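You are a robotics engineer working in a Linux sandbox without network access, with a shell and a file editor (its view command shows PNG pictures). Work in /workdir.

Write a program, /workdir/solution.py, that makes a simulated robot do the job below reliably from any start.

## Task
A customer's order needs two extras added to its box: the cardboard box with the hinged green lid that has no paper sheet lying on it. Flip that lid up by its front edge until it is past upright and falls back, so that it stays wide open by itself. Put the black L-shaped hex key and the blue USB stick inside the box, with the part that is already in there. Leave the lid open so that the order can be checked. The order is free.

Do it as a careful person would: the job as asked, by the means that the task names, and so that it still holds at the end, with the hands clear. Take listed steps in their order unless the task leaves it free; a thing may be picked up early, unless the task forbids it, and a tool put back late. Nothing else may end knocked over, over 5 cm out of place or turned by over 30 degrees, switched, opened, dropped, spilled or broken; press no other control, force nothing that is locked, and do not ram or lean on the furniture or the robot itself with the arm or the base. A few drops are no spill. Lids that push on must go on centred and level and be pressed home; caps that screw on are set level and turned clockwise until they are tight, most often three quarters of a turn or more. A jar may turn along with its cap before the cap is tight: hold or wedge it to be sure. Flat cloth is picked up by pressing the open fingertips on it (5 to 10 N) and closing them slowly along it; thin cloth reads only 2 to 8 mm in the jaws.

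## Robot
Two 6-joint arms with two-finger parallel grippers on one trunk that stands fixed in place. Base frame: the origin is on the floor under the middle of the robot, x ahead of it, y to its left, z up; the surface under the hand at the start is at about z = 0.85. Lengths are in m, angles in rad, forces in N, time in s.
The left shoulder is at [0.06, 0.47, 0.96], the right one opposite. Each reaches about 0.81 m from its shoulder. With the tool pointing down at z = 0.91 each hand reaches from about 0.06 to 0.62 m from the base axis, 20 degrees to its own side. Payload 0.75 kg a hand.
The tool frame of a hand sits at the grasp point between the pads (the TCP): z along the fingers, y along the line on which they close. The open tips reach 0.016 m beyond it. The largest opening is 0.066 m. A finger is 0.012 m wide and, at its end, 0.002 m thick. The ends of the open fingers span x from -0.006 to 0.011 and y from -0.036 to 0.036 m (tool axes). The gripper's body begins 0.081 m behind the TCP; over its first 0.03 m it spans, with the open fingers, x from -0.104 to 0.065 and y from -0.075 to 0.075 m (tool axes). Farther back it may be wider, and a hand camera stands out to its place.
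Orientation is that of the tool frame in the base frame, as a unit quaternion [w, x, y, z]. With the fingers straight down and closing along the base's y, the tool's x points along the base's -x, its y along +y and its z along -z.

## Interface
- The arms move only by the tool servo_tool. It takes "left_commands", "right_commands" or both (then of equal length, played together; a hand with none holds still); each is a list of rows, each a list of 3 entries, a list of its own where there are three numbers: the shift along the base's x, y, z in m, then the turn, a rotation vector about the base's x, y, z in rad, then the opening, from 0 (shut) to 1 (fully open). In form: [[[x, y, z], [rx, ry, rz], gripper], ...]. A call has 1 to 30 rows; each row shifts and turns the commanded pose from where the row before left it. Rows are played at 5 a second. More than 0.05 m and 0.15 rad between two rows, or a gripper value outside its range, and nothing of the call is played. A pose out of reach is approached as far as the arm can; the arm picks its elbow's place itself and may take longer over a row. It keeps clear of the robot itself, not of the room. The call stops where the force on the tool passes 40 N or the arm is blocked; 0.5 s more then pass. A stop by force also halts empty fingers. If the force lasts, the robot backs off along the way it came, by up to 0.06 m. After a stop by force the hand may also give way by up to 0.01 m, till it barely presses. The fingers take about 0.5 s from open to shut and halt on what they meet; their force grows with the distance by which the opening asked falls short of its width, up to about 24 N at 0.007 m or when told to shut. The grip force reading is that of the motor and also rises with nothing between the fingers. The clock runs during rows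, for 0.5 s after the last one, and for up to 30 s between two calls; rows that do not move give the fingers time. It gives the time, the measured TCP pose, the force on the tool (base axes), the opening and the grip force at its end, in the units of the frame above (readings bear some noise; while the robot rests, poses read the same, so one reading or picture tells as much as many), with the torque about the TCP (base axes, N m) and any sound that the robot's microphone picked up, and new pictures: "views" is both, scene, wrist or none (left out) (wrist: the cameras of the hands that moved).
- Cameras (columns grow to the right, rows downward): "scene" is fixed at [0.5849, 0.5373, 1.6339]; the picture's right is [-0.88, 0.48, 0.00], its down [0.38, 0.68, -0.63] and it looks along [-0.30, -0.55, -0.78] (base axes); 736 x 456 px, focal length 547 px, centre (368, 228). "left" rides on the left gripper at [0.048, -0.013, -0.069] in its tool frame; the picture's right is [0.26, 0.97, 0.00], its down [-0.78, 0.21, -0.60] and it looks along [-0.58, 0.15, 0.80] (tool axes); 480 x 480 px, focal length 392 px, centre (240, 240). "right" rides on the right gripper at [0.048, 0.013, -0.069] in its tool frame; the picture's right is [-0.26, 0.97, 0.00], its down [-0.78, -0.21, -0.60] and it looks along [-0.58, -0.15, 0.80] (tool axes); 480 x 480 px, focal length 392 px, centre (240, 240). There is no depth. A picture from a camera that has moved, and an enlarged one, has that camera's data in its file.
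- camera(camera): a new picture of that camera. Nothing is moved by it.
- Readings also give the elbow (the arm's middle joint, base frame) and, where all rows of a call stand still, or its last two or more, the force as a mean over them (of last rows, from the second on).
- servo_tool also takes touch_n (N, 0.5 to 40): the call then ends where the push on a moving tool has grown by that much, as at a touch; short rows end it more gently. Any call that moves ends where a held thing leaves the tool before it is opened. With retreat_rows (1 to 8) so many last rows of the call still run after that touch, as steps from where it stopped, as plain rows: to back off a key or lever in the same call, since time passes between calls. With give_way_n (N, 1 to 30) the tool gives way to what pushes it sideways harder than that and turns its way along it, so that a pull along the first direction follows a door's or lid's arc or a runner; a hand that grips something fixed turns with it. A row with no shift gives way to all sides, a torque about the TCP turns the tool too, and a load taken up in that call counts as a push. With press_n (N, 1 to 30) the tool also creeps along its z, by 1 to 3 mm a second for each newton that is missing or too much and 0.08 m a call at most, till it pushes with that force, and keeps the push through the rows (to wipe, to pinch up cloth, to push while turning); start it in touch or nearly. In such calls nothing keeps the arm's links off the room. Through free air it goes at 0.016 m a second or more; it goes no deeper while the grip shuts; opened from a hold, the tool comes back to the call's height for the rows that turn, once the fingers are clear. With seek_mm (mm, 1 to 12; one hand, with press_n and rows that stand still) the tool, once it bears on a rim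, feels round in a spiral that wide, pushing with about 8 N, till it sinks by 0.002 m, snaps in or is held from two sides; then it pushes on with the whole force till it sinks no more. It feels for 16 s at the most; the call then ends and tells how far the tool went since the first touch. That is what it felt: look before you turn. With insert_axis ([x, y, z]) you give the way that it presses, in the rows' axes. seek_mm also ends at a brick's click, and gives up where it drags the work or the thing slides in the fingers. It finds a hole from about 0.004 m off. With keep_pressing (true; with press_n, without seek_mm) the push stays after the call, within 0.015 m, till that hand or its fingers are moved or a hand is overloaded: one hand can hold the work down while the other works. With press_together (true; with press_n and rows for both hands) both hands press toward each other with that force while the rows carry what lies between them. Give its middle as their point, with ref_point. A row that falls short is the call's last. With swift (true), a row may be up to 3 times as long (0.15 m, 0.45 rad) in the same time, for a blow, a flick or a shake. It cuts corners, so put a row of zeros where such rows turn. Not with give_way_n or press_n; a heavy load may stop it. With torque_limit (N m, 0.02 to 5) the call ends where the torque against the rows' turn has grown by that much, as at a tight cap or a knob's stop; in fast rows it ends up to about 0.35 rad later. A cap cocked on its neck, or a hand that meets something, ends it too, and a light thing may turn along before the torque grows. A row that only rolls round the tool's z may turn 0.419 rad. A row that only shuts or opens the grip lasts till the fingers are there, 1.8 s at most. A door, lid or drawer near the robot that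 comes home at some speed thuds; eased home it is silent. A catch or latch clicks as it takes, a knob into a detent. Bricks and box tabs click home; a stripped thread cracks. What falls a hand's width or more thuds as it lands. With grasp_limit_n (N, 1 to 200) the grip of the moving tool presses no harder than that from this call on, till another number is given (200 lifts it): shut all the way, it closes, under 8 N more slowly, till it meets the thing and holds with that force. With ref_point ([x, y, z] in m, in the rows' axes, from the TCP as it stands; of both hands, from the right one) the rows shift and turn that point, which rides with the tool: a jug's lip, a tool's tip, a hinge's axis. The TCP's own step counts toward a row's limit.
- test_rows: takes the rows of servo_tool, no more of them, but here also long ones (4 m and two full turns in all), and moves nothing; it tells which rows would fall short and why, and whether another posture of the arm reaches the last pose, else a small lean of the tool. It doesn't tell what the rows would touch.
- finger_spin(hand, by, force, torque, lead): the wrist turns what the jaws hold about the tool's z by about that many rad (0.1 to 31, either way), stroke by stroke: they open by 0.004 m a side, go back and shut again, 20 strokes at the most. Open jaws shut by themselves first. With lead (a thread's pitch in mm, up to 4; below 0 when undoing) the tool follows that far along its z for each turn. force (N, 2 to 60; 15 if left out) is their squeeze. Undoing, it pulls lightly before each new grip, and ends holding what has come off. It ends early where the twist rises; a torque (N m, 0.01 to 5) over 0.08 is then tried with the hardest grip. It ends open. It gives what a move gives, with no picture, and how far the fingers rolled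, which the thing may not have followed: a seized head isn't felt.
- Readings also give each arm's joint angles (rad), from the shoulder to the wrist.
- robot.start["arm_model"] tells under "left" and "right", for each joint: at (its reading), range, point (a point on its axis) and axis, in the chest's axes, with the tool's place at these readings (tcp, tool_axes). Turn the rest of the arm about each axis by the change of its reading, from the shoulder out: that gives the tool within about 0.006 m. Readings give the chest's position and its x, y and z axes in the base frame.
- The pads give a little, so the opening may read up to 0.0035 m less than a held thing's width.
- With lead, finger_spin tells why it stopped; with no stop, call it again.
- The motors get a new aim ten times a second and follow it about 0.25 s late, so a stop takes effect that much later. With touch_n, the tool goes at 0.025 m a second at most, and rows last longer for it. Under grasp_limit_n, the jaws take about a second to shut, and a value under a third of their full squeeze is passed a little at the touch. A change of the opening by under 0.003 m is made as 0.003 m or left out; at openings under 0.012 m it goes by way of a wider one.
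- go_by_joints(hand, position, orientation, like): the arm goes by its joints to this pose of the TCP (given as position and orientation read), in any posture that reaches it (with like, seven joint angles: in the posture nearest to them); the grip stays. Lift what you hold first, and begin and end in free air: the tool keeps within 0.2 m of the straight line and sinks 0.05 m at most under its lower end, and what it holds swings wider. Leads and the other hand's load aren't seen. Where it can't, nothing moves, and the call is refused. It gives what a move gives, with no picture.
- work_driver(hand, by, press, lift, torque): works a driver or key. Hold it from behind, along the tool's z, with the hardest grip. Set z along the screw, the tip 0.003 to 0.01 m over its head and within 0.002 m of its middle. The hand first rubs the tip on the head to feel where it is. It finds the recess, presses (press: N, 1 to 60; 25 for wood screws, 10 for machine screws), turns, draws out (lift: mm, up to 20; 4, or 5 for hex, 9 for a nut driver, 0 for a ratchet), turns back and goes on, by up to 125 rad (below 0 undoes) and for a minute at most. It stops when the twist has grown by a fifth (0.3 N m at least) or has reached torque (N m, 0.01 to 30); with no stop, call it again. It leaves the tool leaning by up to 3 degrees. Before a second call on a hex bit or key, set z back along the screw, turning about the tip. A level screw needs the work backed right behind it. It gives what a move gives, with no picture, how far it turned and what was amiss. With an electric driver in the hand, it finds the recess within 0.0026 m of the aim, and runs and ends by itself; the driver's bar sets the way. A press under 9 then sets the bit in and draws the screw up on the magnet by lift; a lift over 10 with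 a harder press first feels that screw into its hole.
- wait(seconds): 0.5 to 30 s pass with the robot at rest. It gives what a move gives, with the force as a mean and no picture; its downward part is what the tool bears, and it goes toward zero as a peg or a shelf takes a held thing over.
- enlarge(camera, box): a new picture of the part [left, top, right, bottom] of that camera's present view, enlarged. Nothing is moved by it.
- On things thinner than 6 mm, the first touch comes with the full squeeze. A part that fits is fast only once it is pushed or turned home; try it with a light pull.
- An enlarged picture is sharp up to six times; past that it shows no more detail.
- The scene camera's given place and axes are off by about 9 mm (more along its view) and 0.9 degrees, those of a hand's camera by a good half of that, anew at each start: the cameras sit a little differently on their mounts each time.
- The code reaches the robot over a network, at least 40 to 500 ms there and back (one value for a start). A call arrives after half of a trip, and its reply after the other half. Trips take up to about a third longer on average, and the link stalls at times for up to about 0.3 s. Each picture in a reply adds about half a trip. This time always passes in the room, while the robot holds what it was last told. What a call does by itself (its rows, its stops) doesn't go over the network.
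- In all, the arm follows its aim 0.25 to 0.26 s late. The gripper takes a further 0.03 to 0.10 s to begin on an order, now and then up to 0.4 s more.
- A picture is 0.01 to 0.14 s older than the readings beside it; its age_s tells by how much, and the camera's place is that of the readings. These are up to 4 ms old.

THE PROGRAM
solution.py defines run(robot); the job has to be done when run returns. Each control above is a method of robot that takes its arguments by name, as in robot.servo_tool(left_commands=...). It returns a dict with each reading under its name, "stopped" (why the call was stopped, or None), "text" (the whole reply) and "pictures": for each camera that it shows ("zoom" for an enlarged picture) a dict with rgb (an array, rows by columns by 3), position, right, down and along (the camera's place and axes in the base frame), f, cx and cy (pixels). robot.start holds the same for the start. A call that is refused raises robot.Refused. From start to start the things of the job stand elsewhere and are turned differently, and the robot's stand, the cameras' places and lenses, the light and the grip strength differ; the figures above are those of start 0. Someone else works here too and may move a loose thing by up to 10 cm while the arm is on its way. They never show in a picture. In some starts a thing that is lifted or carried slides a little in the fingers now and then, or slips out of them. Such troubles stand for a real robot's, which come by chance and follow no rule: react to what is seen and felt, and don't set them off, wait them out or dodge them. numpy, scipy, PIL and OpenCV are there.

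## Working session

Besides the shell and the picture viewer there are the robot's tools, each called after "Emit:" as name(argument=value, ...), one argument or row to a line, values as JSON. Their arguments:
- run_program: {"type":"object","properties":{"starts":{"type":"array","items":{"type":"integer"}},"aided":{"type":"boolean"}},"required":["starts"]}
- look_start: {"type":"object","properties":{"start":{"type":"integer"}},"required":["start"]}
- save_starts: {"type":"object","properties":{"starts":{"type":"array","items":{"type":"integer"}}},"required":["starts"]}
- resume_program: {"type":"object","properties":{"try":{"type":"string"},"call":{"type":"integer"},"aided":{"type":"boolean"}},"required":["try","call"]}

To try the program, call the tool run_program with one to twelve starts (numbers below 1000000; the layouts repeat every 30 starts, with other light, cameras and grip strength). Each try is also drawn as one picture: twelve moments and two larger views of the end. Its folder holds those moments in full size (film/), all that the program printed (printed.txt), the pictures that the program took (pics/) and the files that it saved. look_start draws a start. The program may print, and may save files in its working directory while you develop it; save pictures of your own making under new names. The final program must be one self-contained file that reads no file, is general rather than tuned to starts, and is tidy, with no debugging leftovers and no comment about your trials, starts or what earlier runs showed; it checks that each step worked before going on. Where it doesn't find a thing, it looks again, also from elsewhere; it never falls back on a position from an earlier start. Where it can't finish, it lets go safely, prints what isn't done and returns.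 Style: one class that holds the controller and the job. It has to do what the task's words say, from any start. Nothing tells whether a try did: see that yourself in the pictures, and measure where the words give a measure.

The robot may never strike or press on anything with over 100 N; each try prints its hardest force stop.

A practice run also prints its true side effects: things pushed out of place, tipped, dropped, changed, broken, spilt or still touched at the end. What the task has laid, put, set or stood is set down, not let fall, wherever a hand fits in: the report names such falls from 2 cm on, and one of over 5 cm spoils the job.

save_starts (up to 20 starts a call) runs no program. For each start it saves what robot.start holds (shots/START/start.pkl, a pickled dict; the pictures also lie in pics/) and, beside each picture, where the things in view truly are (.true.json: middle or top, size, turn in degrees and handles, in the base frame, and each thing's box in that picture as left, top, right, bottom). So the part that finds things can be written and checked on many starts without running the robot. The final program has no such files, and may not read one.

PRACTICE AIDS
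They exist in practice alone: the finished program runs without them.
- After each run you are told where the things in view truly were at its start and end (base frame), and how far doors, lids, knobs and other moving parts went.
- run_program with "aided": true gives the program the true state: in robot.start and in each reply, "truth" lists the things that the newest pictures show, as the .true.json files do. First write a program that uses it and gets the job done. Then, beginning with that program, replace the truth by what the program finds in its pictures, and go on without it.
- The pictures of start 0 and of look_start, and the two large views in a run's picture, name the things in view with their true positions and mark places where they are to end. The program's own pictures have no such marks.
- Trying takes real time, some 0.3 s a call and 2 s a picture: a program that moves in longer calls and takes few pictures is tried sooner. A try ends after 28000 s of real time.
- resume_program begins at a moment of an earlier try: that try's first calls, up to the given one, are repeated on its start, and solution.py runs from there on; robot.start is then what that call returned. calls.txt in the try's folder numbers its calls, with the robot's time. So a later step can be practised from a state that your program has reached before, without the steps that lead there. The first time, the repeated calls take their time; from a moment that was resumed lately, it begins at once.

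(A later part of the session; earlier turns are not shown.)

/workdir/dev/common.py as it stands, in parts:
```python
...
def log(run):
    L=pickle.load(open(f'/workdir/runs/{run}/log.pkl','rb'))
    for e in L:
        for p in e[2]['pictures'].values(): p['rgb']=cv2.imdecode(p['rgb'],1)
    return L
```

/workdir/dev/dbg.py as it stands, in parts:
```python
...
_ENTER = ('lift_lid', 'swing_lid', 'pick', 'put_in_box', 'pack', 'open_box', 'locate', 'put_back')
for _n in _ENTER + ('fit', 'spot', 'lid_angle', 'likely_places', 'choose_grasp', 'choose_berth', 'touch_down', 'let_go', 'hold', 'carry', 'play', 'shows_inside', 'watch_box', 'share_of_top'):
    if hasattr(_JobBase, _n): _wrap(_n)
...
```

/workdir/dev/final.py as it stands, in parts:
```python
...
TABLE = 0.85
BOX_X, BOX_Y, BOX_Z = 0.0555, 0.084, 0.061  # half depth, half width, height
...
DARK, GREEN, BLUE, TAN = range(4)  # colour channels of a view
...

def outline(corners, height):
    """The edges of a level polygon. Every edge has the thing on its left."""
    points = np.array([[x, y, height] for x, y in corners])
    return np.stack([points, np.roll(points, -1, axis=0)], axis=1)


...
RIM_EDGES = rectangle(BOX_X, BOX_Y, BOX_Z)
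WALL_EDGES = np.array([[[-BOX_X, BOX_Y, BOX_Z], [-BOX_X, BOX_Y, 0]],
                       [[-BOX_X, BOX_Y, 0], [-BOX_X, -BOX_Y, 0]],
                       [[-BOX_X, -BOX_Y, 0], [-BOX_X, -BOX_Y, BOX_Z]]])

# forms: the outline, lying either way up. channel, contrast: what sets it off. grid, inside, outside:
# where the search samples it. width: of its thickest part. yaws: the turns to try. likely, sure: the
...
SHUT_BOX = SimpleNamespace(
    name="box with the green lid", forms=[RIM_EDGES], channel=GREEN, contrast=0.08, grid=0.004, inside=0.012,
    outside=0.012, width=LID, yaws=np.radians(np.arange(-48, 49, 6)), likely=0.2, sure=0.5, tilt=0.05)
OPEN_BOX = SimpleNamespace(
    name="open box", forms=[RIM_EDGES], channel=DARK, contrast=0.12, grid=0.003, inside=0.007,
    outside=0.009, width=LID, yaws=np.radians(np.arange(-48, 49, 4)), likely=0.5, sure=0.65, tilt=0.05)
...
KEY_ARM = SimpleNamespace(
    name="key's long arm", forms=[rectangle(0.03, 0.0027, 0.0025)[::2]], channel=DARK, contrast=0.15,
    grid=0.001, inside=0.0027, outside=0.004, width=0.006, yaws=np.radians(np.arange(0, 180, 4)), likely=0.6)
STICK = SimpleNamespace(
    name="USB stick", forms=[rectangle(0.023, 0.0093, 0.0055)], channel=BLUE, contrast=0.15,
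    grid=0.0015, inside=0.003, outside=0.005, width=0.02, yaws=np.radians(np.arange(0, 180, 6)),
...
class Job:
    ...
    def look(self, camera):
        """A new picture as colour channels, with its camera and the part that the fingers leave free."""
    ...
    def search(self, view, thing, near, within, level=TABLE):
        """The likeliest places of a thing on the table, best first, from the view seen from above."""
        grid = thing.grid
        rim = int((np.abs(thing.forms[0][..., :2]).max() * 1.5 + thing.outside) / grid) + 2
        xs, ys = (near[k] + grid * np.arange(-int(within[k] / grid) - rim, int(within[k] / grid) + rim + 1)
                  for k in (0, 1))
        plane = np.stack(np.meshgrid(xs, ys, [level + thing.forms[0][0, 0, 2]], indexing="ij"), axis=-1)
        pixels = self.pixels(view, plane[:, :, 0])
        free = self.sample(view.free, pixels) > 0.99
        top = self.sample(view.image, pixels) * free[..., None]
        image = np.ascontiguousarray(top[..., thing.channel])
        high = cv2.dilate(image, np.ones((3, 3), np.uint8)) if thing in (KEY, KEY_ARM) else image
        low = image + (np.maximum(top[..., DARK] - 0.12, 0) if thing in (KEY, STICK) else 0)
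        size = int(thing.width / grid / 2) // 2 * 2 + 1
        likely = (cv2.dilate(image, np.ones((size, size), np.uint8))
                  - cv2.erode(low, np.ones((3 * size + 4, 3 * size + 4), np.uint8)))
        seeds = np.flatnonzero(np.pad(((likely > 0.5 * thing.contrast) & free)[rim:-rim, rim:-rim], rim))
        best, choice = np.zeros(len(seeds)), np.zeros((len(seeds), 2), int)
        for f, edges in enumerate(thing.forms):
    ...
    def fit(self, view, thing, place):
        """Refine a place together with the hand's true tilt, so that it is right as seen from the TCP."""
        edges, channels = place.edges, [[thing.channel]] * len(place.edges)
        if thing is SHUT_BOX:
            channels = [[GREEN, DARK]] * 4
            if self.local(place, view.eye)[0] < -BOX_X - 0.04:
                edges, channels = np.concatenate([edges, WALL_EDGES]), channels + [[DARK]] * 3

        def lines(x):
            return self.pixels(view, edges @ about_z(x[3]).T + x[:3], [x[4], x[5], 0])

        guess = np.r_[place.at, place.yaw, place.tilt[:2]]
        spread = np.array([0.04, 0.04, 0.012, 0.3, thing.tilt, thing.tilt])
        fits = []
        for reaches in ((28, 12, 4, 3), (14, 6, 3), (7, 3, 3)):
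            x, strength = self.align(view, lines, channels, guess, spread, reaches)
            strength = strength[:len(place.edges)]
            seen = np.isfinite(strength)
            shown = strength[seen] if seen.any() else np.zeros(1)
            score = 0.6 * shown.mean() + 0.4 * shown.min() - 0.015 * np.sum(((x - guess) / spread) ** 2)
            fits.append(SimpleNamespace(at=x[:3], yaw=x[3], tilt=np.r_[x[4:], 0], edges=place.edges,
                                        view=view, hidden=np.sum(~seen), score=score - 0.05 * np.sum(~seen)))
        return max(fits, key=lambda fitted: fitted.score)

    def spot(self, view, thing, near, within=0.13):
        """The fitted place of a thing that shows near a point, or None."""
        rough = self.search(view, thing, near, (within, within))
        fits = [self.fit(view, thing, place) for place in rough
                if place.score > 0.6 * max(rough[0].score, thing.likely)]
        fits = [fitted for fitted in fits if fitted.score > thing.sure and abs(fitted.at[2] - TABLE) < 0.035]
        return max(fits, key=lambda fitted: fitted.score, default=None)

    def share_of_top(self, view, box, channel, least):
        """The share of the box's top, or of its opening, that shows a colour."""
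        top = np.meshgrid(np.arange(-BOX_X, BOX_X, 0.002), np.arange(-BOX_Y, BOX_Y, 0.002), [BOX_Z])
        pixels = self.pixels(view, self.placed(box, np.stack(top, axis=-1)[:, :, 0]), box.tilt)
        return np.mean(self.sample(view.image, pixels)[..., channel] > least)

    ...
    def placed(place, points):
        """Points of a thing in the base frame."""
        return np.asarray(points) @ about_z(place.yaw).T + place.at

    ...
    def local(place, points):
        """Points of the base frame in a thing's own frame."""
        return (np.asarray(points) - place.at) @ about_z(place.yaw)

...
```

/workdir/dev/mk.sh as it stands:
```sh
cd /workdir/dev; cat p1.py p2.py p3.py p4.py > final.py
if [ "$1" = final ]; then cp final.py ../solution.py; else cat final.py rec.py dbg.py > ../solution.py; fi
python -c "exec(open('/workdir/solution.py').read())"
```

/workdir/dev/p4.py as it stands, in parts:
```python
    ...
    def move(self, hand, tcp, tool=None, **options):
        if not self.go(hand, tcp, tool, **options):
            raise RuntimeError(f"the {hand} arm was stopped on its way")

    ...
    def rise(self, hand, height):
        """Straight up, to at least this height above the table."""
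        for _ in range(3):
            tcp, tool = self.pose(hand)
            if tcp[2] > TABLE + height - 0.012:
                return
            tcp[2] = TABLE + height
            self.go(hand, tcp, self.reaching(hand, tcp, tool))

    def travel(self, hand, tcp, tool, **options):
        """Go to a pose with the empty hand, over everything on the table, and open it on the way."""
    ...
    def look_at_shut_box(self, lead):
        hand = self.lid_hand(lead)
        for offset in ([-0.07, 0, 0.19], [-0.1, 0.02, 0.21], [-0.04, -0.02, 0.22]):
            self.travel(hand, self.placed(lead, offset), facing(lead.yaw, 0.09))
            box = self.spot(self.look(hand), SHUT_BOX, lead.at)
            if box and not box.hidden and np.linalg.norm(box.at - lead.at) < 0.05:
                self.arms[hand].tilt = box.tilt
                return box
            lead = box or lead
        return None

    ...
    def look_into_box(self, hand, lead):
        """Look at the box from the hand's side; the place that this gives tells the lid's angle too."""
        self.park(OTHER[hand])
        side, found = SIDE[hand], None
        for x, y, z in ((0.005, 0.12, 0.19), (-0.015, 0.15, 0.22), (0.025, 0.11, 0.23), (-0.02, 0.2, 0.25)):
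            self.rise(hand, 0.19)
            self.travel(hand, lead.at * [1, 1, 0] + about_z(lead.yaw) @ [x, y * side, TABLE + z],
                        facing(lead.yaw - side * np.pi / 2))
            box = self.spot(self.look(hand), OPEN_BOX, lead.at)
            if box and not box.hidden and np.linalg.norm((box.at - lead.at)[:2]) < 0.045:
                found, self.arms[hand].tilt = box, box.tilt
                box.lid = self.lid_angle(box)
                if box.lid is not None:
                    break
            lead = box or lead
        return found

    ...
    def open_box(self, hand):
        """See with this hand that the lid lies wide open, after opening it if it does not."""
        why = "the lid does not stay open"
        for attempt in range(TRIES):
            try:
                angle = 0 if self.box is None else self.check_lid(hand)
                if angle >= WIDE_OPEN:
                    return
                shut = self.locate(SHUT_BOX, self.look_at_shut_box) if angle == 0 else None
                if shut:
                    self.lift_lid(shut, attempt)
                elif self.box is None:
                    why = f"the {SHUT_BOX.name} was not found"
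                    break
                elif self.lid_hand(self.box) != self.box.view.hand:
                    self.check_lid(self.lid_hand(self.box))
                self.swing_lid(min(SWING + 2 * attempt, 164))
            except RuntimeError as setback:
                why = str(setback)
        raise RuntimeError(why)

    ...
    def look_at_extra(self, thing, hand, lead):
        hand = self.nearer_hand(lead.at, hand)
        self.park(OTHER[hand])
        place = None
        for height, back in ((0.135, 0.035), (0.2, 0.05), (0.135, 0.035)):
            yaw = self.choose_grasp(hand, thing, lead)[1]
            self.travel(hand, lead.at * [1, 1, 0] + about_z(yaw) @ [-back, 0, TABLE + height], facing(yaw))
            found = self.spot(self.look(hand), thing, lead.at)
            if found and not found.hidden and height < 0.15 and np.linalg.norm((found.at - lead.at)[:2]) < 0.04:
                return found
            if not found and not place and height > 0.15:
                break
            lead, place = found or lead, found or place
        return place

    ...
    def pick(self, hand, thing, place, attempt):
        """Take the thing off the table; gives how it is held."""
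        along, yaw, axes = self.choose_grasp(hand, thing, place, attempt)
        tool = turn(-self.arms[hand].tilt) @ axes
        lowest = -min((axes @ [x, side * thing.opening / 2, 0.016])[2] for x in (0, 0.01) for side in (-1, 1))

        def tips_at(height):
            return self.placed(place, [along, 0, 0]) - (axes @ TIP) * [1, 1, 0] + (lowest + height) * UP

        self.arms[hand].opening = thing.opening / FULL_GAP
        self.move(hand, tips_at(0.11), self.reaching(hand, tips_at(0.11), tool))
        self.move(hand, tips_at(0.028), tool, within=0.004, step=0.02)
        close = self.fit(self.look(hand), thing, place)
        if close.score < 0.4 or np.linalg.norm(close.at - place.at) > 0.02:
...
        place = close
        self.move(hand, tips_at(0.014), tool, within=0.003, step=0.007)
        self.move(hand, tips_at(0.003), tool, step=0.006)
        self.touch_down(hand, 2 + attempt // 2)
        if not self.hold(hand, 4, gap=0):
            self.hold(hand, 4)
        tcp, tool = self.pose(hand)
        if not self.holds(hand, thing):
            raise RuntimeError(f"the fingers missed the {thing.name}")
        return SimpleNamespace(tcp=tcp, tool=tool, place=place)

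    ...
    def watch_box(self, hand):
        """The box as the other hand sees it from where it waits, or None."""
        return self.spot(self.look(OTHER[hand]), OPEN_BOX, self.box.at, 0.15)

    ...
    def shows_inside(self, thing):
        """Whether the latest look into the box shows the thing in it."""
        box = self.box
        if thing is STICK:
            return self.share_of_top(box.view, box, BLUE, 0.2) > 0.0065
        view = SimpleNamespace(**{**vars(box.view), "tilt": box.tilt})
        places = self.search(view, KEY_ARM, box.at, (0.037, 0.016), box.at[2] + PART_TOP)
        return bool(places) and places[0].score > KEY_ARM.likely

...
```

View /workdir/v/a.png

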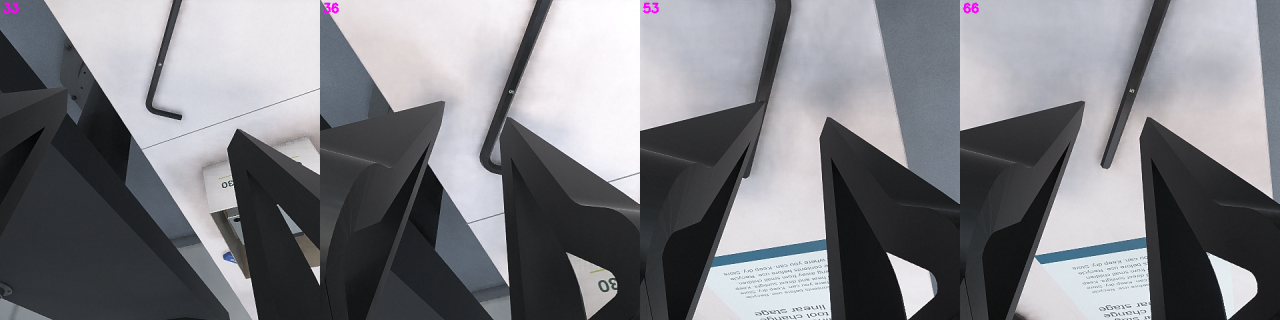

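```bash
cd /workdir/dev; python - <<'E'
def sub(s,a,b):
    assert s.count(a)==1,(a,s.count(a))
    return s.replace(a,b)
s=open('p3.py').read()
s=sub(s,'''        edges, channels = place.edges, [[thing.channel]] * len(place.edges)
        if thing is SHUT_BOX:
            channels = [[GREEN, DARK]] * 4
            if self.local(place, view.eye)[0] < -BOX_X - 0.04:
                edges, channels = np.concatenate([edges, WALL_EDGES]), channels + [[DARK]] * 3
''','''        edges, channels = place.edges, [thing.channels] * len(place.edges)
        if thing is SHUT_BOX and self.local(place, view.eye)[0] < -BOX_X - 0.04:
            edges, channels = np.concatenate([edges, WALL_EDGES]), channels + [[DARK]] * 3
''')
s=sub(s,'top[..., thing.channel]','top[..., thing.channels[0]]')
a=s.index('    def spot(self'); b=s.index('    def share_of_top')
s=s[:a]+'''    def spot(self, view, thing, lead, within=0.13):
        """The fitted place of a thing that shows at or near a lead, or None."""
        rough = self.search(view, thing, lead.at, (within, within))
        rough = [place for place in rough if place.score > 0.6 * max(rough[0].score, thing.likely)]
        fits = [self.fit(view, thing, place) for place in rough + [changed(lead, tilt=view.tilt)]]
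        fits = [fitted for fitted in fits if fitted.score > thing.sure and abs(fitted.at[2] - TABLE) < 0.035]
        return max(fits, key=lambda fitted: fitted.score, default=None)

    def between_fingers(self, view, thing, place):
        """The fitted place of a thing that the fingers are about to take, or None if it is not there."""
        for aside in (0, 0.008, -0.008, 0.016, -0.016):
            close = self.fit(view, thing, changed(place, at=self.placed(place, [0, aside, 0])))
            if close.score > 0.5 and np.linalg.norm(close.at - place.at) < 0.03:
                return close
        return None

'''+s[b:]
open('p3.py','w').write(s)
s=open('p1.py').read()
s=sub(s,'forms=[RIM_EDGES], channel=GREEN,','forms=[RIM_EDGES], channels=[GREEN, DARK],')
s=sub(s,'forms=[RIM_EDGES], channel=DARK,','forms=[RIM_EDGES], channels=[DARK, TAN],')
s=s.replace('channel=DARK','channels=[DARK]').replace('channel=BLUE','channels=[BLUE]').replace('channel, contrast: what','channels, contrast: what')
s=sub(s,'likely=0.2, sure=0.5','likely=0.2, sure=0.45')
s=sub(s,'''def outline(corners''','''def changed(record, **values):
    """A copy of a place or a view with other values."""
    return SimpleNamespace(**{**vars(record), **values})


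def outline(corners''')
open('p1.py','w').write(s)
s=open('p4.py').read()
s=s.replace('SHUT_BOX, lead.at)','SHUT_BOX, lead)').replace('OPEN_BOX, lead.at)','OPEN_BOX, lead)').replace('self.look(hand), thing, lead.at)','self.look(hand), thing, lead)').replace('OPEN_BOX, self.box.at, 0.15','OPEN_BOX, self.box, 0.15')
s=sub(s,'''        view = SimpleNamespace(**{**vars(box.view), "tilt": box.tilt})
        places = self.search(view, KEY_ARM,''','''        places = self.search(changed(box.view, tilt=box.tilt), KEY_ARM,''')
s=sub(s,'''        self.move(hand, tips_at(0.028), tool, within=0.004, step=0.02)
        close = self.fit(self.look(hand), thing, place)
        if close.score < 0.4 or np.linalg.norm(close.at - place.at) > 0.02:
            raise RuntimeError(f"the {thing.name} is no longer where it was")
        place = close
''','''        for _ in range(3):
            self.move(hand, tips_at(0.028), tool, within=0.004, step=0.02)
            before, place = place, self.between_fingers(self.look(hand), thing, place)
            if place is None:
                raise RuntimeError(f"the {thing.name} is no longer where it was")
            if abs(self.local(before, place.at)[1]) < 0.006:
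                break
''')
s=sub(s,'if angle >= WIDE_OPEN:','if angle >= WIDE_OPEN - 4 * attempt:')
open('p4.py','w').write(s)
s=open('dbg.py').read()
s=s.replace("'share_of_top')","'share_of_top', 'between_fingers')")
open('dbg.py','w').write(s)
E
bash mk.sh; cat > replay.py <<'E'
"""replay a logged run through its own solution.py and try the present vision on the same views"""
import sys,copy,time,numpy as np
from common import log
new={}; exec(open('/workdir/dev/final.py').read(),new)
TH={t.name:t for t in (new[k] for k in ('SHUT_BOX','OPEN_BOX','KEY','STICK'))}
N=new['Job'].__new__(new['Job'])
class Done(BaseException): pass
class Fake:
    class Refused(Exception): pass
    def __init__(s,L): s.L=L; s.i=0; s.start=L[0][2]
    def __getattr__(s,n):
        def call(**k):
            s.i+=1
            if s.i>=len(s.L) or s.L[s.i][0]!=n: raise Done
            return s.L[s.i][2]
        return call
def f(p): return 'None' if p is None else f'{np.round(p.at*1e3)} s{p.score:.2f}'
for run in sys.argv[1:]:
    src=open(f'/workdir/runs/{run}/solution.py').read().split('class Recorder')[0]; old={}; exec(src,old)
    rb=Fake(log(run)); J=old['Job']; ospot,ofit=J.spot,J.fit; out=[]
    def spot(s,view,thing,near,within=0.13):
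        fr=sys._getframe(1).f_locals; lead=fr.get('lead') or s.box
        r=ospot(s,view,thing,near,within); q=N.spot(view,TH[thing.name],lead,within)
        if (r is None)!=(q is None) or (r and (np.linalg.norm(r.at-q.at)>0.004 or q.score<r.score-0.05)): out.append(f'{rb.i} {thing.name[:6]} {f(r)} -> {f(q)}')
        return r
    def fit(s,view,thing,place):
        r=ofit(s,view,thing,place)
        if sys._getframe(1).f_code.co_name=='pick':
            q=N.between_fingers(view,TH[thing.name],place); ok=r.score>=0.4
            if ok!=(q is not None) or (ok and np.linalg.norm(r.at-q.at)>0.002): out.append(f'{rb.i} close {f(r)} -> {f(q)}')
        return r
    J.spot,J.fit=spot,fit
    try: J(rb).run()
    except Done: pass
    print(run,f'{rb.i}/{len(rb.L)-1}','; '.join(out),flush=True)
E
export OMP_NUM_THREADS=1 OPENBLAS_NUM_THREADS=1; (python replay.py 018_start{52,29,27,39,28} 015_start{5,6,8,9} > /tmp/r1.txt 2>&1 &  python replay.py 017_start{23,25,22,19} 016_start{10,11,14,16,18} > /tmp/r2.txt 2>&1; wait); cat /tmp/r1.txt /tmp/r2.txt | cut -c1-600
```

```text
018_start52 120/120 36 close [323. 302. 853.] s0.15 -> [323. 299. 850.] s0.66; 53 close [324. 301. 855.] s0.26 -> [324. 301. 856.] s0.72; 109 open b None -> [364.  94. 837.] s0.80
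018_start29 105/105 73 open b None -> [376.  46. 843.] s0.94; 102 open b None -> [375.  46. 843.] s0.96
018_start27 102/102 
018_start39 107/107 
018_start28 83/83 
015_start5 109/109 78 close [ 312. -175.  851.] s0.31 -> [ 312. -174.  849.] s0.71
015_start6 105/105 74 open b None -> [366.  94. 842.] s0.90
015_start8 101/101 
015_start9 126/126 
017_start23 83/83 
017_start25 86/86 28 open b None -> [384.  54. 842.] s0.95
017_start22 106/106 
017_start19 115/115 86 open b [384.  45. 847.] s0.89 -> [383.  42. 843.] s0.93
016_start10 102/102 
016_start11 100/100 
016_start14 102/102 
Not done: putting the hex key into the box: the hex key was not found on the table and does not show in the box.
016_start16 136/136 
016_start18 106/106 
```

```bash
cd /workdir; ls; ls dev; wc -l dev/p*.py; cat dev/p1.py
```

```text
dev
pics
runs
shots
solution.py
start0
v
a.py
common.py
ctl.py
dbg.py
final.py
fing.py
fing2.py
head.py
kin.py
marg.py
mk.sh
off.py
old
p1.py
p2.py
p3.py
p4.py
rec.py
replay.py
sh.py
show.sh
sum.py
t1.py
vis.py
x1.py
  104 dev/p1.py
  122 dev/p2.py
  236 dev/p3.py
  436 dev/p4.py
  898 total
"""Flip the green lid of the box open and lay the hex key and the USB stick inside."""
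from functools import partial
from itertools import count, product
from types import SimpleNamespace

import cv2
import numpy as np
from scipy.optimize import least_squares
from scipy.spatial.transform import Rotation

HANDS = ("left", "right")
SIDE = {"left": 1, "right": -1}
OTHER = {"left": "right", "right": "left"}
UP = np.array([0.0, 0.0, 1.0])
DOWN = np.diag([-1.0, 1.0, -1.0])
PLAY = np.array([2, 14, 7, 2.5, 3.5, 3]) * 1e-3  # how far each joint trails its aim
FULL_GAP = 0.066
HAND = 0.2  # from the wrist to the TCP
REACH = 0.572  # from the shoulder to the wrist, with the elbow still bent
TIP = np.array([0.0047, 0.0, 0.016])  # middle of the fingers' ends, tool axes
HOOK = np.array([-0.0003, 0.0, 0.016])  # the edge of their ends that leads when they lean

TABLE = 0.85
BOX_X, BOX_Y, BOX_Z = 0.0555, 0.084, 0.061  # half depth, half width, height
LID = 2 * BOX_X
PART_TOP = 0.038  # the part in the box, above the table
LIFT, SWING, WIDE_OPEN = 58, 158, 148  # degrees: the lid is drawn up, is carried over, counts as open
TRIES = 8
SURVEY = ((0.22, 0.14, 0.0), (0.22, 0.32, 0.0), (0.4, 0.24, -1.2), (0.3, 0.2, 1.0), (0.2, 0.05, -0.4))  # x, y, yaw

DARK, GREEN, BLUE, TAN = range(4)  # colour channels of a view


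def turn(vector):
    return Rotation.from_rotvec(vector).as_matrix()


def angle_axis(matrix):
    return Rotation.from_matrix(matrix).as_rotvec()


def about_z(yaw):
    return turn([0, 0, yaw])


def facing(yaw=0.0, pitch=0.0):
    """Tool axes for fingers that point down and lean forward, in the direction yaw, by pitch."""
    return about_z(yaw) @ turn([0, -pitch, 0]) @ DOWN


def changed(record, **values):
    """A copy of a place or a view with other values."""
    return SimpleNamespace(**{**vars(record), **values})


def outline(corners, height):
    """The edges of a level polygon. Every edge has the thing on its left."""
    points = np.array([[x, y, height] for x, y in corners])
    return np.stack([points, np.roll(points, -1, axis=0)], axis=1)


def rectangle(half_x, half_y, height):
    return outline([(-half_x, -half_y), (half_x, -half_y), (half_x, half_y), (-half_x, half_y)], height)


KEY_EDGES = outline([(-0.057, -0.0027), (0.038, -0.0027), (0.038, 0.0333), (0.0326, 0.0333),
                     (0.0326, 0.0027), (-0.057, 0.0027)], 0.0025)
RIM_EDGES = rectangle(BOX_X, BOX_Y, BOX_Z)
WALL_EDGES = np.array([[[-BOX_X, BOX_Y, BOX_Z], [-BOX_X, BOX_Y, 0]],
                       [[-BOX_X, BOX_Y, 0], [-BOX_X, -BOX_Y, 0]],
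                       [[-BOX_X, -BOX_Y, 0], [-BOX_X, -BOX_Y, BOX_Z]]])

# forms: the outline, lying either way up. channels, contrast: what sets it off. grid, inside, outside:
# where the search samples it. width: of its thickest part. yaws: the turns to try. likely, sure: the
# scores that a search and a fit must reach. tilt: how far a fit may correct the hand's tilt.
# grips: where it can be taken, and which way it runs there. held: the gaps that it gives in the jaws.
# berth: where its middle is laid in the box.
SHUT_BOX = SimpleNamespace(
    name="box with the green lid", forms=[RIM_EDGES], channels=[GREEN, DARK], contrast=0.08, grid=0.004, inside=0.012,
    outside=0.012, width=LID, yaws=np.radians(np.arange(-48, 49, 6)), likely=0.2, sure=0.45, tilt=0.05)
OPEN_BOX = SimpleNamespace(
    name="open box", forms=[RIM_EDGES], channels=[DARK, TAN], contrast=0.12, grid=0.003, inside=0.007,
    outside=0.009, width=LID, yaws=np.radians(np.arange(-48, 49, 4)), likely=0.5, sure=0.65, tilt=0.05)
KEY = SimpleNamespace(
    name="hex key", forms=[KEY_EDGES, KEY_EDGES[:, ::-1] * [1, -1, 1]], channels=[DARK], contrast=0.2,
    grid=0.002, inside=0.0027, outside=0.007, width=0.006, yaws=np.radians(np.arange(0, 360, 4)),
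    likely=0.62, sure=0.62, tilt=0.03, grips=(0.0, -0.015, 0.015, -0.035), opening=0.024,
    held=(0.001, 0.009), berth=(0.014, 0.0))
KEY_ARM = SimpleNamespace(
    name="key's long arm", forms=[rectangle(0.03, 0.0027, 0.0025)[::2]], channels=[DARK], contrast=0.15,
    grid=0.001, inside=0.0027, outside=0.004, width=0.006, yaws=np.radians(np.arange(0, 180, 4)), likely=0.6)
STICK = SimpleNamespace(
    name="USB stick", forms=[rectangle(0.023, 0.0093, 0.0055)], channels=[BLUE], contrast=0.15,
    grid=0.0015, inside=0.003, outside=0.005, width=0.02, yaws=np.radians(np.arange(0, 180, 6)),
    likely=0.45, sure=0.5, tilt=0.03, grips=(0.0, -0.01, 0.01), opening=0.038,
    held=(0.005, 0.024), berth=(-0.024, 0.012))


class Job:
    """Controller and job: arm model and motion, seeing, the lid, the two extras.

    Whatever does not work raises RuntimeError, which the step that it belongs to takes as a cause to try again.
    """
```

```bash
cd /workdir; cat dev/p2.py; cat dev/p3.py
```

```text
    def __init__(self, robot):
        self.robot = robot
        self.state = dict(robot.start)
        chest, axes = np.array(self.state["chest position"]), np.array(self.state["chest axes"]).T
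        self.arms = {}
        for hand in HANDS:
            model = robot.start["arm_model"][hand]
            live = np.linalg.norm(model["axis"], axis=1) > 0.5
            directions = np.array(model["axis"])[live] @ axes.T
            self.arms[hand] = SimpleNamespace(
                live=live, at=np.array(model["at"])[live],
                points=np.array(model["point"])[live] @ axes.T + chest,
                directions=directions / np.linalg.norm(directions, axis=1)[:, None],
                shoulder=axes @ model["point"][1] + chest, tcp=axes @ model["tcp"] + chest,
                tool=Rotation.from_matrix(axes @ np.array(model["tool_axes"]).T).as_matrix(),
                trail=np.zeros(6), opening=1.0, tilt=np.zeros(3),
                camera=None, camera_shift=np.zeros(3), calibrated=False, darkness=np.inf)
            self.arms[hand].aim = self.joints(hand)
        self.box = None
        self.last_seen = {}
        self.lifted = set()

    # ------------------------------------------------------------------ arm model and motion

    def joints(self, hand):
        return np.array(self.state[hand + "_joint angles"])[self.arms[hand].live]

    def pose(self, hand):
        w, x, y, z = self.state[hand + "_orientation"]
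        return np.array(self.state[hand + "_position"]), Rotation.from_quat([x, y, z, w]).as_matrix()

    def gap(self, hand):
        return self.state[hand + "_finger_gap"]

    def forward(self, hand, joints):
        """Place, axes and Jacobian of the tool at these joint angles."""
        arm = self.arms[hand]
        axes, shift, points, directions = np.eye(3), np.zeros(3), [], []
        for point, direction, change in zip(arm.points, arm.directions,
                                            turn(arm.directions * (joints - arm.at)[:, None])):
            points.append(axes @ point + shift)
            directions.append(axes @ direction)
            shift = shift + axes @ (point - change @ point)
            axes = axes @ change
        tcp = axes @ arm.tcp + shift
        return tcp, axes @ arm.tool, np.hstack([np.cross(directions, tcp - points), directions]).T

    def inverse(self, hand, tcp, tool, joints):
        """Joint angles for a pose, near the given ones, or None if it is out of reach."""
        for _ in range(40):
            place, axes, jacobian = self.forward(hand, joints)
            error = np.r_[tcp - place, angle_axis(tool @ axes.T)]
            if np.abs(error).max() < 1e-5:
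                return joints
            change = np.linalg.solve(jacobian.T @ jacobian + 1e-5 * np.eye(6), jacobian.T @ error)
            joints = joints + change / max(1, np.abs(change).max() / 0.3)
        return None

    def play(self, hand, rows, **options):
        """Play rows; False if the call was stopped or refused."""
        for first in range(0, len(rows), 30):
            try:
                self.state.update(self.robot.servo_tool(**{hand + "_commands": rows[first:first + 30]}, **options))
            except self.robot.Refused as refusal:
                self.state["stopped"] = str(refusal) or "refused"
            if self.state["stopped"]:
                self.arms[hand].aim = self.joints(hand) + PLAY * self.arms[hand].trail
                return False
        return True

    def hold(self, hand, steps, gap=None, **options):
        """Rows that stand still, while the fingers go to a gap or the tool feels its way."""
        if gap is not None:
            self.arms[hand].opening = min(gap / FULL_GAP, 1.0)
        return self.play(hand, [[[0, 0, 0], [0, 0, 0], self.arms[hand].opening]] * steps, **options)

    def follow(self, hand, poses, **options):
        """Pass through poses, a row each, leading every joint by what it trails."""
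        joints = self.joints(hand)
        now = self.inverse(hand, *self.pose(hand), joints)
        joints = joints if now is None else now
        aim, trail, rows = self.arms[hand].aim, self.arms[hand].trail, []
        place, axes, _ = self.forward(hand, aim)
        for tcp, tool in poses:
            goal = self.inverse(hand, tcp, tool, joints)
            if goal is None:
                break
            way = np.where(np.abs(goal - joints) > 0.002, np.sign(goal - joints), trail)
            aim, trail, joints = aim + goal - joints + PLAY * (way - trail), way, goal
            new_place, new_axes, _ = self.forward(hand, aim)
            shift, spin = new_place - place, angle_axis(new_axes @ axes.T)
            parts = int(max(np.linalg.norm(shift) / 0.049, np.linalg.norm(spin) / 0.148)) + 1
            rows += [[(shift / parts).tolist(), (spin / parts).tolist(), self.arms[hand].opening]] * parts
            place, axes = new_place, new_axes
        self.arms[hand].aim, self.arms[hand].trail = aim, trail
        return self.play(hand, rows, **options) and goal is not None

    @staticmethod
    def lean_and_yaw(tool):
        """Split tool axes into the turn that leans the fingers off straight down, and a yaw."""
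        axis = np.cross(-UP, tool[:, 2])
        lean = axis * np.arccos(np.clip(-tool[2, 2], -1, 1)) / max(np.linalg.norm(axis), 1e-9)
        upright = turn(-lean) @ tool
        return np.r_[lean[:2], np.arctan2(-upright[1, 0], -upright[0, 0])]

    def go(self, hand, tcp, tool=None, within=None, step=0.03, **options):
        """Go straight to a pose, and correct what is left if that is more than within."""
        tool = self.pose(hand)[1] if tool is None else tool
        for attempt in range(4):
            place, axes = self.pose(hand)
            if attempt and (within is None or np.linalg.norm(tcp - place) < within):
                break
            first, last = self.lean_and_yaw(axes), self.lean_and_yaw(tool)
            steps = int(max(np.linalg.norm(tcp - place) / step, np.linalg.norm(last - first) / 0.12)) + 1
            poses = []
            for t in np.arange(1, steps + 1) / steps:
                x, y, yaw = first + t * (last - first)
                poses.append((place + t * (tcp - place), turn([x, y, 0]) @ facing(yaw)))
            if not self.follow(hand, poses, **options):
                return False
        return True

    # ------------------------------------------------------------------ seeing

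    def look(self, camera):
        """A new picture as colour channels, with its camera and the part that the fingers leave free."""
        picture = self.robot.camera(camera=camera)["pictures"][camera]
        rgb = cv2.GaussianBlur(picture["rgb"].astype(np.float32), (0, 0), 0.7)
        light = rgb.sum(axis=2)
        white = np.median(rgb[light >= np.percentile(light, 75)], axis=0)
        r, g, b = np.moveaxis(rgb / np.maximum(white, 1), 2, 0)
        dark = -0.5 * np.log((r + g + b) / 3 + 0.2)
        green = (g - r - 2 * np.maximum(b - g, 0)) / (g + r + 0.2)
        blue = 1.5 * (b - g - 0.3 * np.abs(g - r)) / (b + g + 0.2)
        tan = 2 * (r - b) / (r + b + 0.3)
        eye = np.array(picture["position"], float)
        view = SimpleNamespace(
            image=np.dstack([dark, np.maximum(green, 0), np.maximum(blue, 0), tan]).astype(np.float32),
            free=np.pad(np.ones(np.subtract(light.shape, 4), np.float32), 2),
            eye=eye, axes=np.array([picture["right"], picture["down"], picture["along"]], float).T,
            f=picture["f"], centre=np.array([picture["cx"], picture["cy"]]) - 0.5,
            hand=camera if camera in HANDS else None, tcp=eye, tilt=np.zeros(3))
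        if view.hand:
            self.ride_on_hand(view)
        return view

    def ride_on_hand(self, view):
        """Give a hand's view its true place on the hand and the hand's tilt, and mask the fingers."""
        arm = self.arms[view.hand]
        if arm.camera is None:
            tcp, tool = self.pose(view.hand)
            arm.camera = tool.T @ (view.eye - tcp), tool.T @ view.axes
        view.tool = view.axes @ arm.camera[1].T
        view.tcp = view.eye - view.tool @ arm.camera[0]
        view.gap = self.gap(view.hand)
        if view.gap > FULL_GAP - 0.002 and not arm.calibrated:
            self.calibrate(view)
        lines = self.finger_lines(view, arm.camera_shift)
        for end, inner, outer in (lines[:3], lines[3:, ::-1]):
            shape = np.int32([end[0], end[1], outer[0], outer[0] + 12 * (outer[1] - outer[0]),
                              inner[1] + 12 * (inner[0] - inner[1])])
            cv2.fillPoly(view.free, [shape], 0)
            cv2.polylines(view.free, [shape], True, 0, 12)
        view.eye, view.tilt = view.eye + view.tool @ arm.camera_shift, arm.tilt

    @staticmethod
    def pixels(view, points, tilt=None):
        """Where points show, with the hand tilted about its TCP from where it is read."""
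        tilted = (points - view.tcp) @ turn(view.tilt if tilt is None else tilt) + view.tcp
        seen = (tilted - view.eye) @ view.axes
        return view.centre + view.f * seen[..., :2] / np.maximum(seen[..., 2:], 1e-3)

    @staticmethod
    def sample(image, pixels):
        pixels = pixels.astype(np.float32)
        return cv2.remap(image, pixels[..., 0], pixels[..., 1], cv2.INTER_LINEAR)

    def finger_lines(self, view, shift):
        """Where the end, inner and outer edge of each finger show if the camera is off by shift."""
        half = view.gap / 2 + 0.0003
        near, far = np.array([0.0098, half, 0.016]), np.array([-0.0003, half, 0.016])
        outer = near + [0, 0.0013, 0]
        finger = np.array([[far, near], [far + [-0.0109, 0.0027, -0.035], far],
                           [outer, outer + [0.0053, 0.0102, -0.025]]])
        both = np.concatenate([finger * [1, -1, 1], finger[:, ::-1]])
        return self.pixels(view, (both - shift) @ view.tool.T + view.tcp, np.zeros(3))

    def calibrate(self, view):
        """Find the camera's place on its mount from the open fingers, which stay dark in every view."""
        arm = self.arms[view.hand]
        arm.darkness = np.minimum(arm.darkness, view.image[..., [DARK, DARK]])
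        steady = SimpleNamespace(image=arm.darkness, free=view.free)
        shift, strength = self.align(steady, lambda x: self.finger_lines(view, x), [[DARK]] * 6,
                                     np.zeros(3), [0.004, 0.003, 0.006], (50, 20, 8, 4))
        strength = np.sort(np.nan_to_num(strength))
        if strength[1] > 0.4:
            arm.camera_shift, arm.calibrated = shift, strength[0] > 0.55

    def find_edge(self, view, line, channels, reach):
        """The straight edge within reach of line whose left is highest in one of the channels."""
        a, b = line
        length = np.linalg.norm(b - a)
        points = a + np.linspace(0.06, 0.94, int(np.clip(length / 3, 8, 60)))[:, None] * (b - a)
        seen = self.sample(view.free, points[None])[0] > 0.99
        if length < 4 or seen.sum() < 5:
            return None
        left = np.array([b[1] - a[1], a[0] - b[0]]) / length
        points = points[seen]
        step = max(reach / 14, 0.25)
        steps, half = int(np.ceil(reach / step)), max(1.5, step) * left
        grid = points[:, None] + np.arange(-steps, steps + 1)[:, None] * step * left
        rise = self.sample(view.image, grid + half) - self.sample(view.image, grid - half)
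        rise = np.tanh(rise[..., channels].max(axis=2) / 0.15) * (self.sample(view.free, grid) > 0.99)
        run = np.linalg.norm(points - points[0], axis=1)
        first, last = np.mgrid[:2 * steps + 1, :2 * steps + 1].reshape(2, -1)
        slight = np.abs(first - last) * step <= max(1, 0.2 * run[-1])
        first, last = first[slight], last[slight]
        columns = np.rint(first[:, None] + (last - first)[:, None] * run / run[-1]).astype(int)
        score = rise[np.arange(len(points)), columns].mean(axis=1)
        best = np.argmax(score * (1 - 0.15 * ((first - steps) ** 2 + (last - steps) ** 2) / steps ** 2))
        return np.array([grid[0, first[best]], grid[-1, last[best]]]), max(score[best], 0), seen.mean() * length

    def align(self, view, lines, channels, guess, spread, reaches):
        """Fit the values of lines() to the view; also gives how well each edge shows (NaN: hidden)."""
        offset = np.zeros(len(guess))
        for reach in reaches:
            found = [self.find_edge(view, line, wanted, reach)
                     for line, wanted in zip(lines(guess + offset * spread), channels)]
            strength = np.array([edge[1] if edge else np.nan for edge in found])
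            used = np.flatnonzero(strength > 0)
            if not len(used):
                break
            ends = np.array([found[k][0] for k in used])
            weight = np.array([min(found[k][1] / 0.4, 1) * min(found[k][2] / 60, 2) ** 0.5 for k in used])
            soft = max(reach / 3, 1.5)

            def errors(values):
                model = lines(guess + values * spread)[used]
                along, off = model[:, 1] - model[:, 0], ends - model[:, :1]
                miss = off[..., 0] * along[:, 1:] - off[..., 1] * along[:, :1]
                miss /= np.linalg.norm(along, axis=1)[:, None] * soft
                miss = np.sign(miss) * np.sqrt(np.log1p(miss ** 2)) * soft / max(1, reach / 8)
                return np.r_[(weight[:, None] * miss).ravel(), values]

            offset = least_squares(errors, offset, max_nfev=30).x
        return guess + offset * spread, strength

    def search(self, view, thing, near, within, level=TABLE):
        """The likeliest places of a thing on the table, best first, from the view seen from above."""
        grid = thing.grid
        rim = int((np.abs(thing.forms[0][..., :2]).max() * 1.5 + thing.outside) / grid) + 2
        xs, ys = (near[k] + grid * np.arange(-int(within[k] / grid) - rim, int(within[k] / grid) + rim + 1)
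                  for k in (0, 1))
        plane = np.stack(np.meshgrid(xs, ys, [level + thing.forms[0][0, 0, 2]], indexing="ij"), axis=-1)
        pixels = self.pixels(view, plane[:, :, 0])
        free = self.sample(view.free, pixels) > 0.99
        top = self.sample(view.image, pixels) * free[..., None]
        image = np.ascontiguousarray(top[..., thing.channels[0]])
        high = cv2.dilate(image, np.ones((3, 3), np.uint8)) if thing in (KEY, KEY_ARM) else image
        low = image + (np.maximum(top[..., DARK] - 0.12, 0) if thing in (KEY, STICK) else 0)
        size = int(thing.width / grid / 2) // 2 * 2 + 1
        likely = (cv2.dilate(image, np.ones((size, size), np.uint8))
                  - cv2.erode(low, np.ones((3 * size + 4, 3 * size + 4), np.uint8)))
        seeds = np.flatnonzero(np.pad(((likely > 0.5 * thing.contrast) & free)[rim:-rim, rim:-rim], rim))
        best, choice = np.zeros(len(seeds)), np.zeros((len(seeds), 2), int)
        for f, edges in enumerate(thing.forms):
            a, b = edges[:, :1, :2], edges[:, 1:, :2]
            length = np.linalg.norm(b - a, axis=2, keepdims=True)
            left, short = (b - a)[..., ::-1] * [-1, 1] / length, length < 0.01
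            points = a + (b - a) * np.where(short, 0.5, np.linspace(0.2, 0.8, 4)[:, None])
            probes = np.array([points + (thing.inside + 0.004 * short) * left,
                               points - (thing.outside + 0.002 * short) * left])
            for y, yaw in enumerate(thing.yaws):
                cells = np.rint(probes @ about_z(yaw)[:2, :2].T / grid).astype(int) @ [len(ys), 1]
                inside, outside = cells[..., None] + seeds
                rise = np.tanh((high.take(inside) - low.take(outside)) / thing.contrast)
                shown = np.where(free.take(inside) & free.take(outside), rise, 0.35).mean(axis=1)
                score = 0.75 * shown.mean(axis=0) + 0.25 * shown.min(axis=0)
                choice[score > best] = f, y
                best = np.maximum(best, score)
        spots, places = plane.reshape(-1, 3)[seeds] * [1, 1, 0] + level * UP, []
        while len(places) < 4 and best.max(initial=0) > 0:
            k = np.argmax(best)
            places.append(SimpleNamespace(at=spots[k], yaw=thing.yaws[choice[k, 1]], tilt=view.tilt,
                                          edges=thing.forms[choice[k, 0]], score=best[k]))
            best[np.linalg.norm(spots - spots[k], axis=1) < 0.05] = 0
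        return places

    def fit(self, view, thing, place):
        """Refine a place together with the hand's true tilt, so that it is right as seen from the TCP."""
        edges, channels = place.edges, [thing.channels] * len(place.edges)
        if thing is SHUT_BOX and self.local(place, view.eye)[0] < -BOX_X - 0.04:
            edges, channels = np.concatenate([edges, WALL_EDGES]), channels + [[DARK]] * 3

        def lines(x):
            return self.pixels(view, edges @ about_z(x[3]).T + x[:3], [x[4], x[5], 0])

        guess = np.r_[place.at, place.yaw, place.tilt[:2]]
        spread = np.array([0.04, 0.04, 0.012, 0.3, thing.tilt, thing.tilt])
        fits = []
        for reaches in ((28, 12, 4, 3), (14, 6, 3), (7, 3, 3)):
            x, strength = self.align(view, lines, channels, guess, spread, reaches)
            strength = strength[:len(place.edges)]
            seen = np.isfinite(strength)
            shown = strength[seen] if seen.any() else np.zeros(1)
            score = 0.6 * shown.mean() + 0.4 * shown.min() - 0.015 * np.sum(((x - guess) / spread) ** 2)
            fits.append(SimpleNamespace(at=x[:3], yaw=x[3], tilt=np.r_[x[4:], 0], edges=place.edges,
                                        view=view, hidden=np.sum(~seen), score=score - 0.05 * np.sum(~seen)))
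        return max(fits, key=lambda fitted: fitted.score)

    def spot(self, view, thing, lead, within=0.13):
        """The fitted place of a thing that shows at or near a lead, or None."""
        rough = self.search(view, thing, lead.at, (within, within))
        rough = [place for place in rough if place.score > 0.6 * max(rough[0].score, thing.likely)]
        fits = [self.fit(view, thing, place) for place in rough + [changed(lead, tilt=view.tilt)]]
        fits = [fitted for fitted in fits if fitted.score > thing.sure and abs(fitted.at[2] - TABLE) < 0.035]
        return max(fits, key=lambda fitted: fitted.score, default=None)

    def between_fingers(self, view, thing, place):
        """The fitted place of a thing that the fingers are about to take, or None if it is not there."""
        for aside in (0, 0.008, -0.008, 0.016, -0.016):
            close = self.fit(view, thing, changed(place, at=self.placed(place, [0, aside, 0])))
            if close.score > 0.5 and np.linalg.norm(close.at - place.at) < 0.03:
                return close
        return None

    def share_of_top(self, view, box, channel, least):
        """The share of the box's top, or of its opening, that shows a colour."""
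        top = np.meshgrid(np.arange(-BOX_X, BOX_X, 0.002), np.arange(-BOX_Y, BOX_Y, 0.002), [BOX_Z])
        pixels = self.pixels(view, self.placed(box, np.stack(top, axis=-1)[:, :, 0]), box.tilt)
        return np.mean(self.sample(view.image, pixels)[..., channel] > least)

    def lid_angle(self, box):
        """The lid's angle in degrees, from the view that the box was fitted in; None if it does not show."""
        view = box.view
        if self.share_of_top(view, box, GREEN, 0.1) > 0.3:
            return 0
        angles = np.arange(100, 181, 2.5)
        hinge, half = np.array([BOX_X, 0, BOX_Z]), np.array([0, BOX_Y, 0])
        scores = []
        for angle in np.radians(angles):
            end = hinge + LID * np.array([-np.cos(angle), 0, np.sin(angle)])
            edges = np.array([[hinge - half, end - half], [end - half, end + half], [end + half, hinge + half]])
            lines = self.pixels(view, self.placed(box, edges), box.tilt)
            found = [edge for line in lines if (edge := self.find_edge(view, line, [TAN, DARK], 2.5))]
            scores.append(sum(edge[1] * edge[2] for edge in found) / max(sum(edge[2] for edge in found), 150))
        return angles[np.argmax(scores)] if max(scores) > 0.25 else None

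    @staticmethod
    def placed(place, points):
        """Points of a thing in the base frame."""
        return np.asarray(points) @ about_z(place.yaw).T + place.at

    @staticmethod
    def local(place, points):
        """Points of the base frame in a thing's own frame."""
        return (np.asarray(points) - place.at) @ about_z(place.yaw)
```

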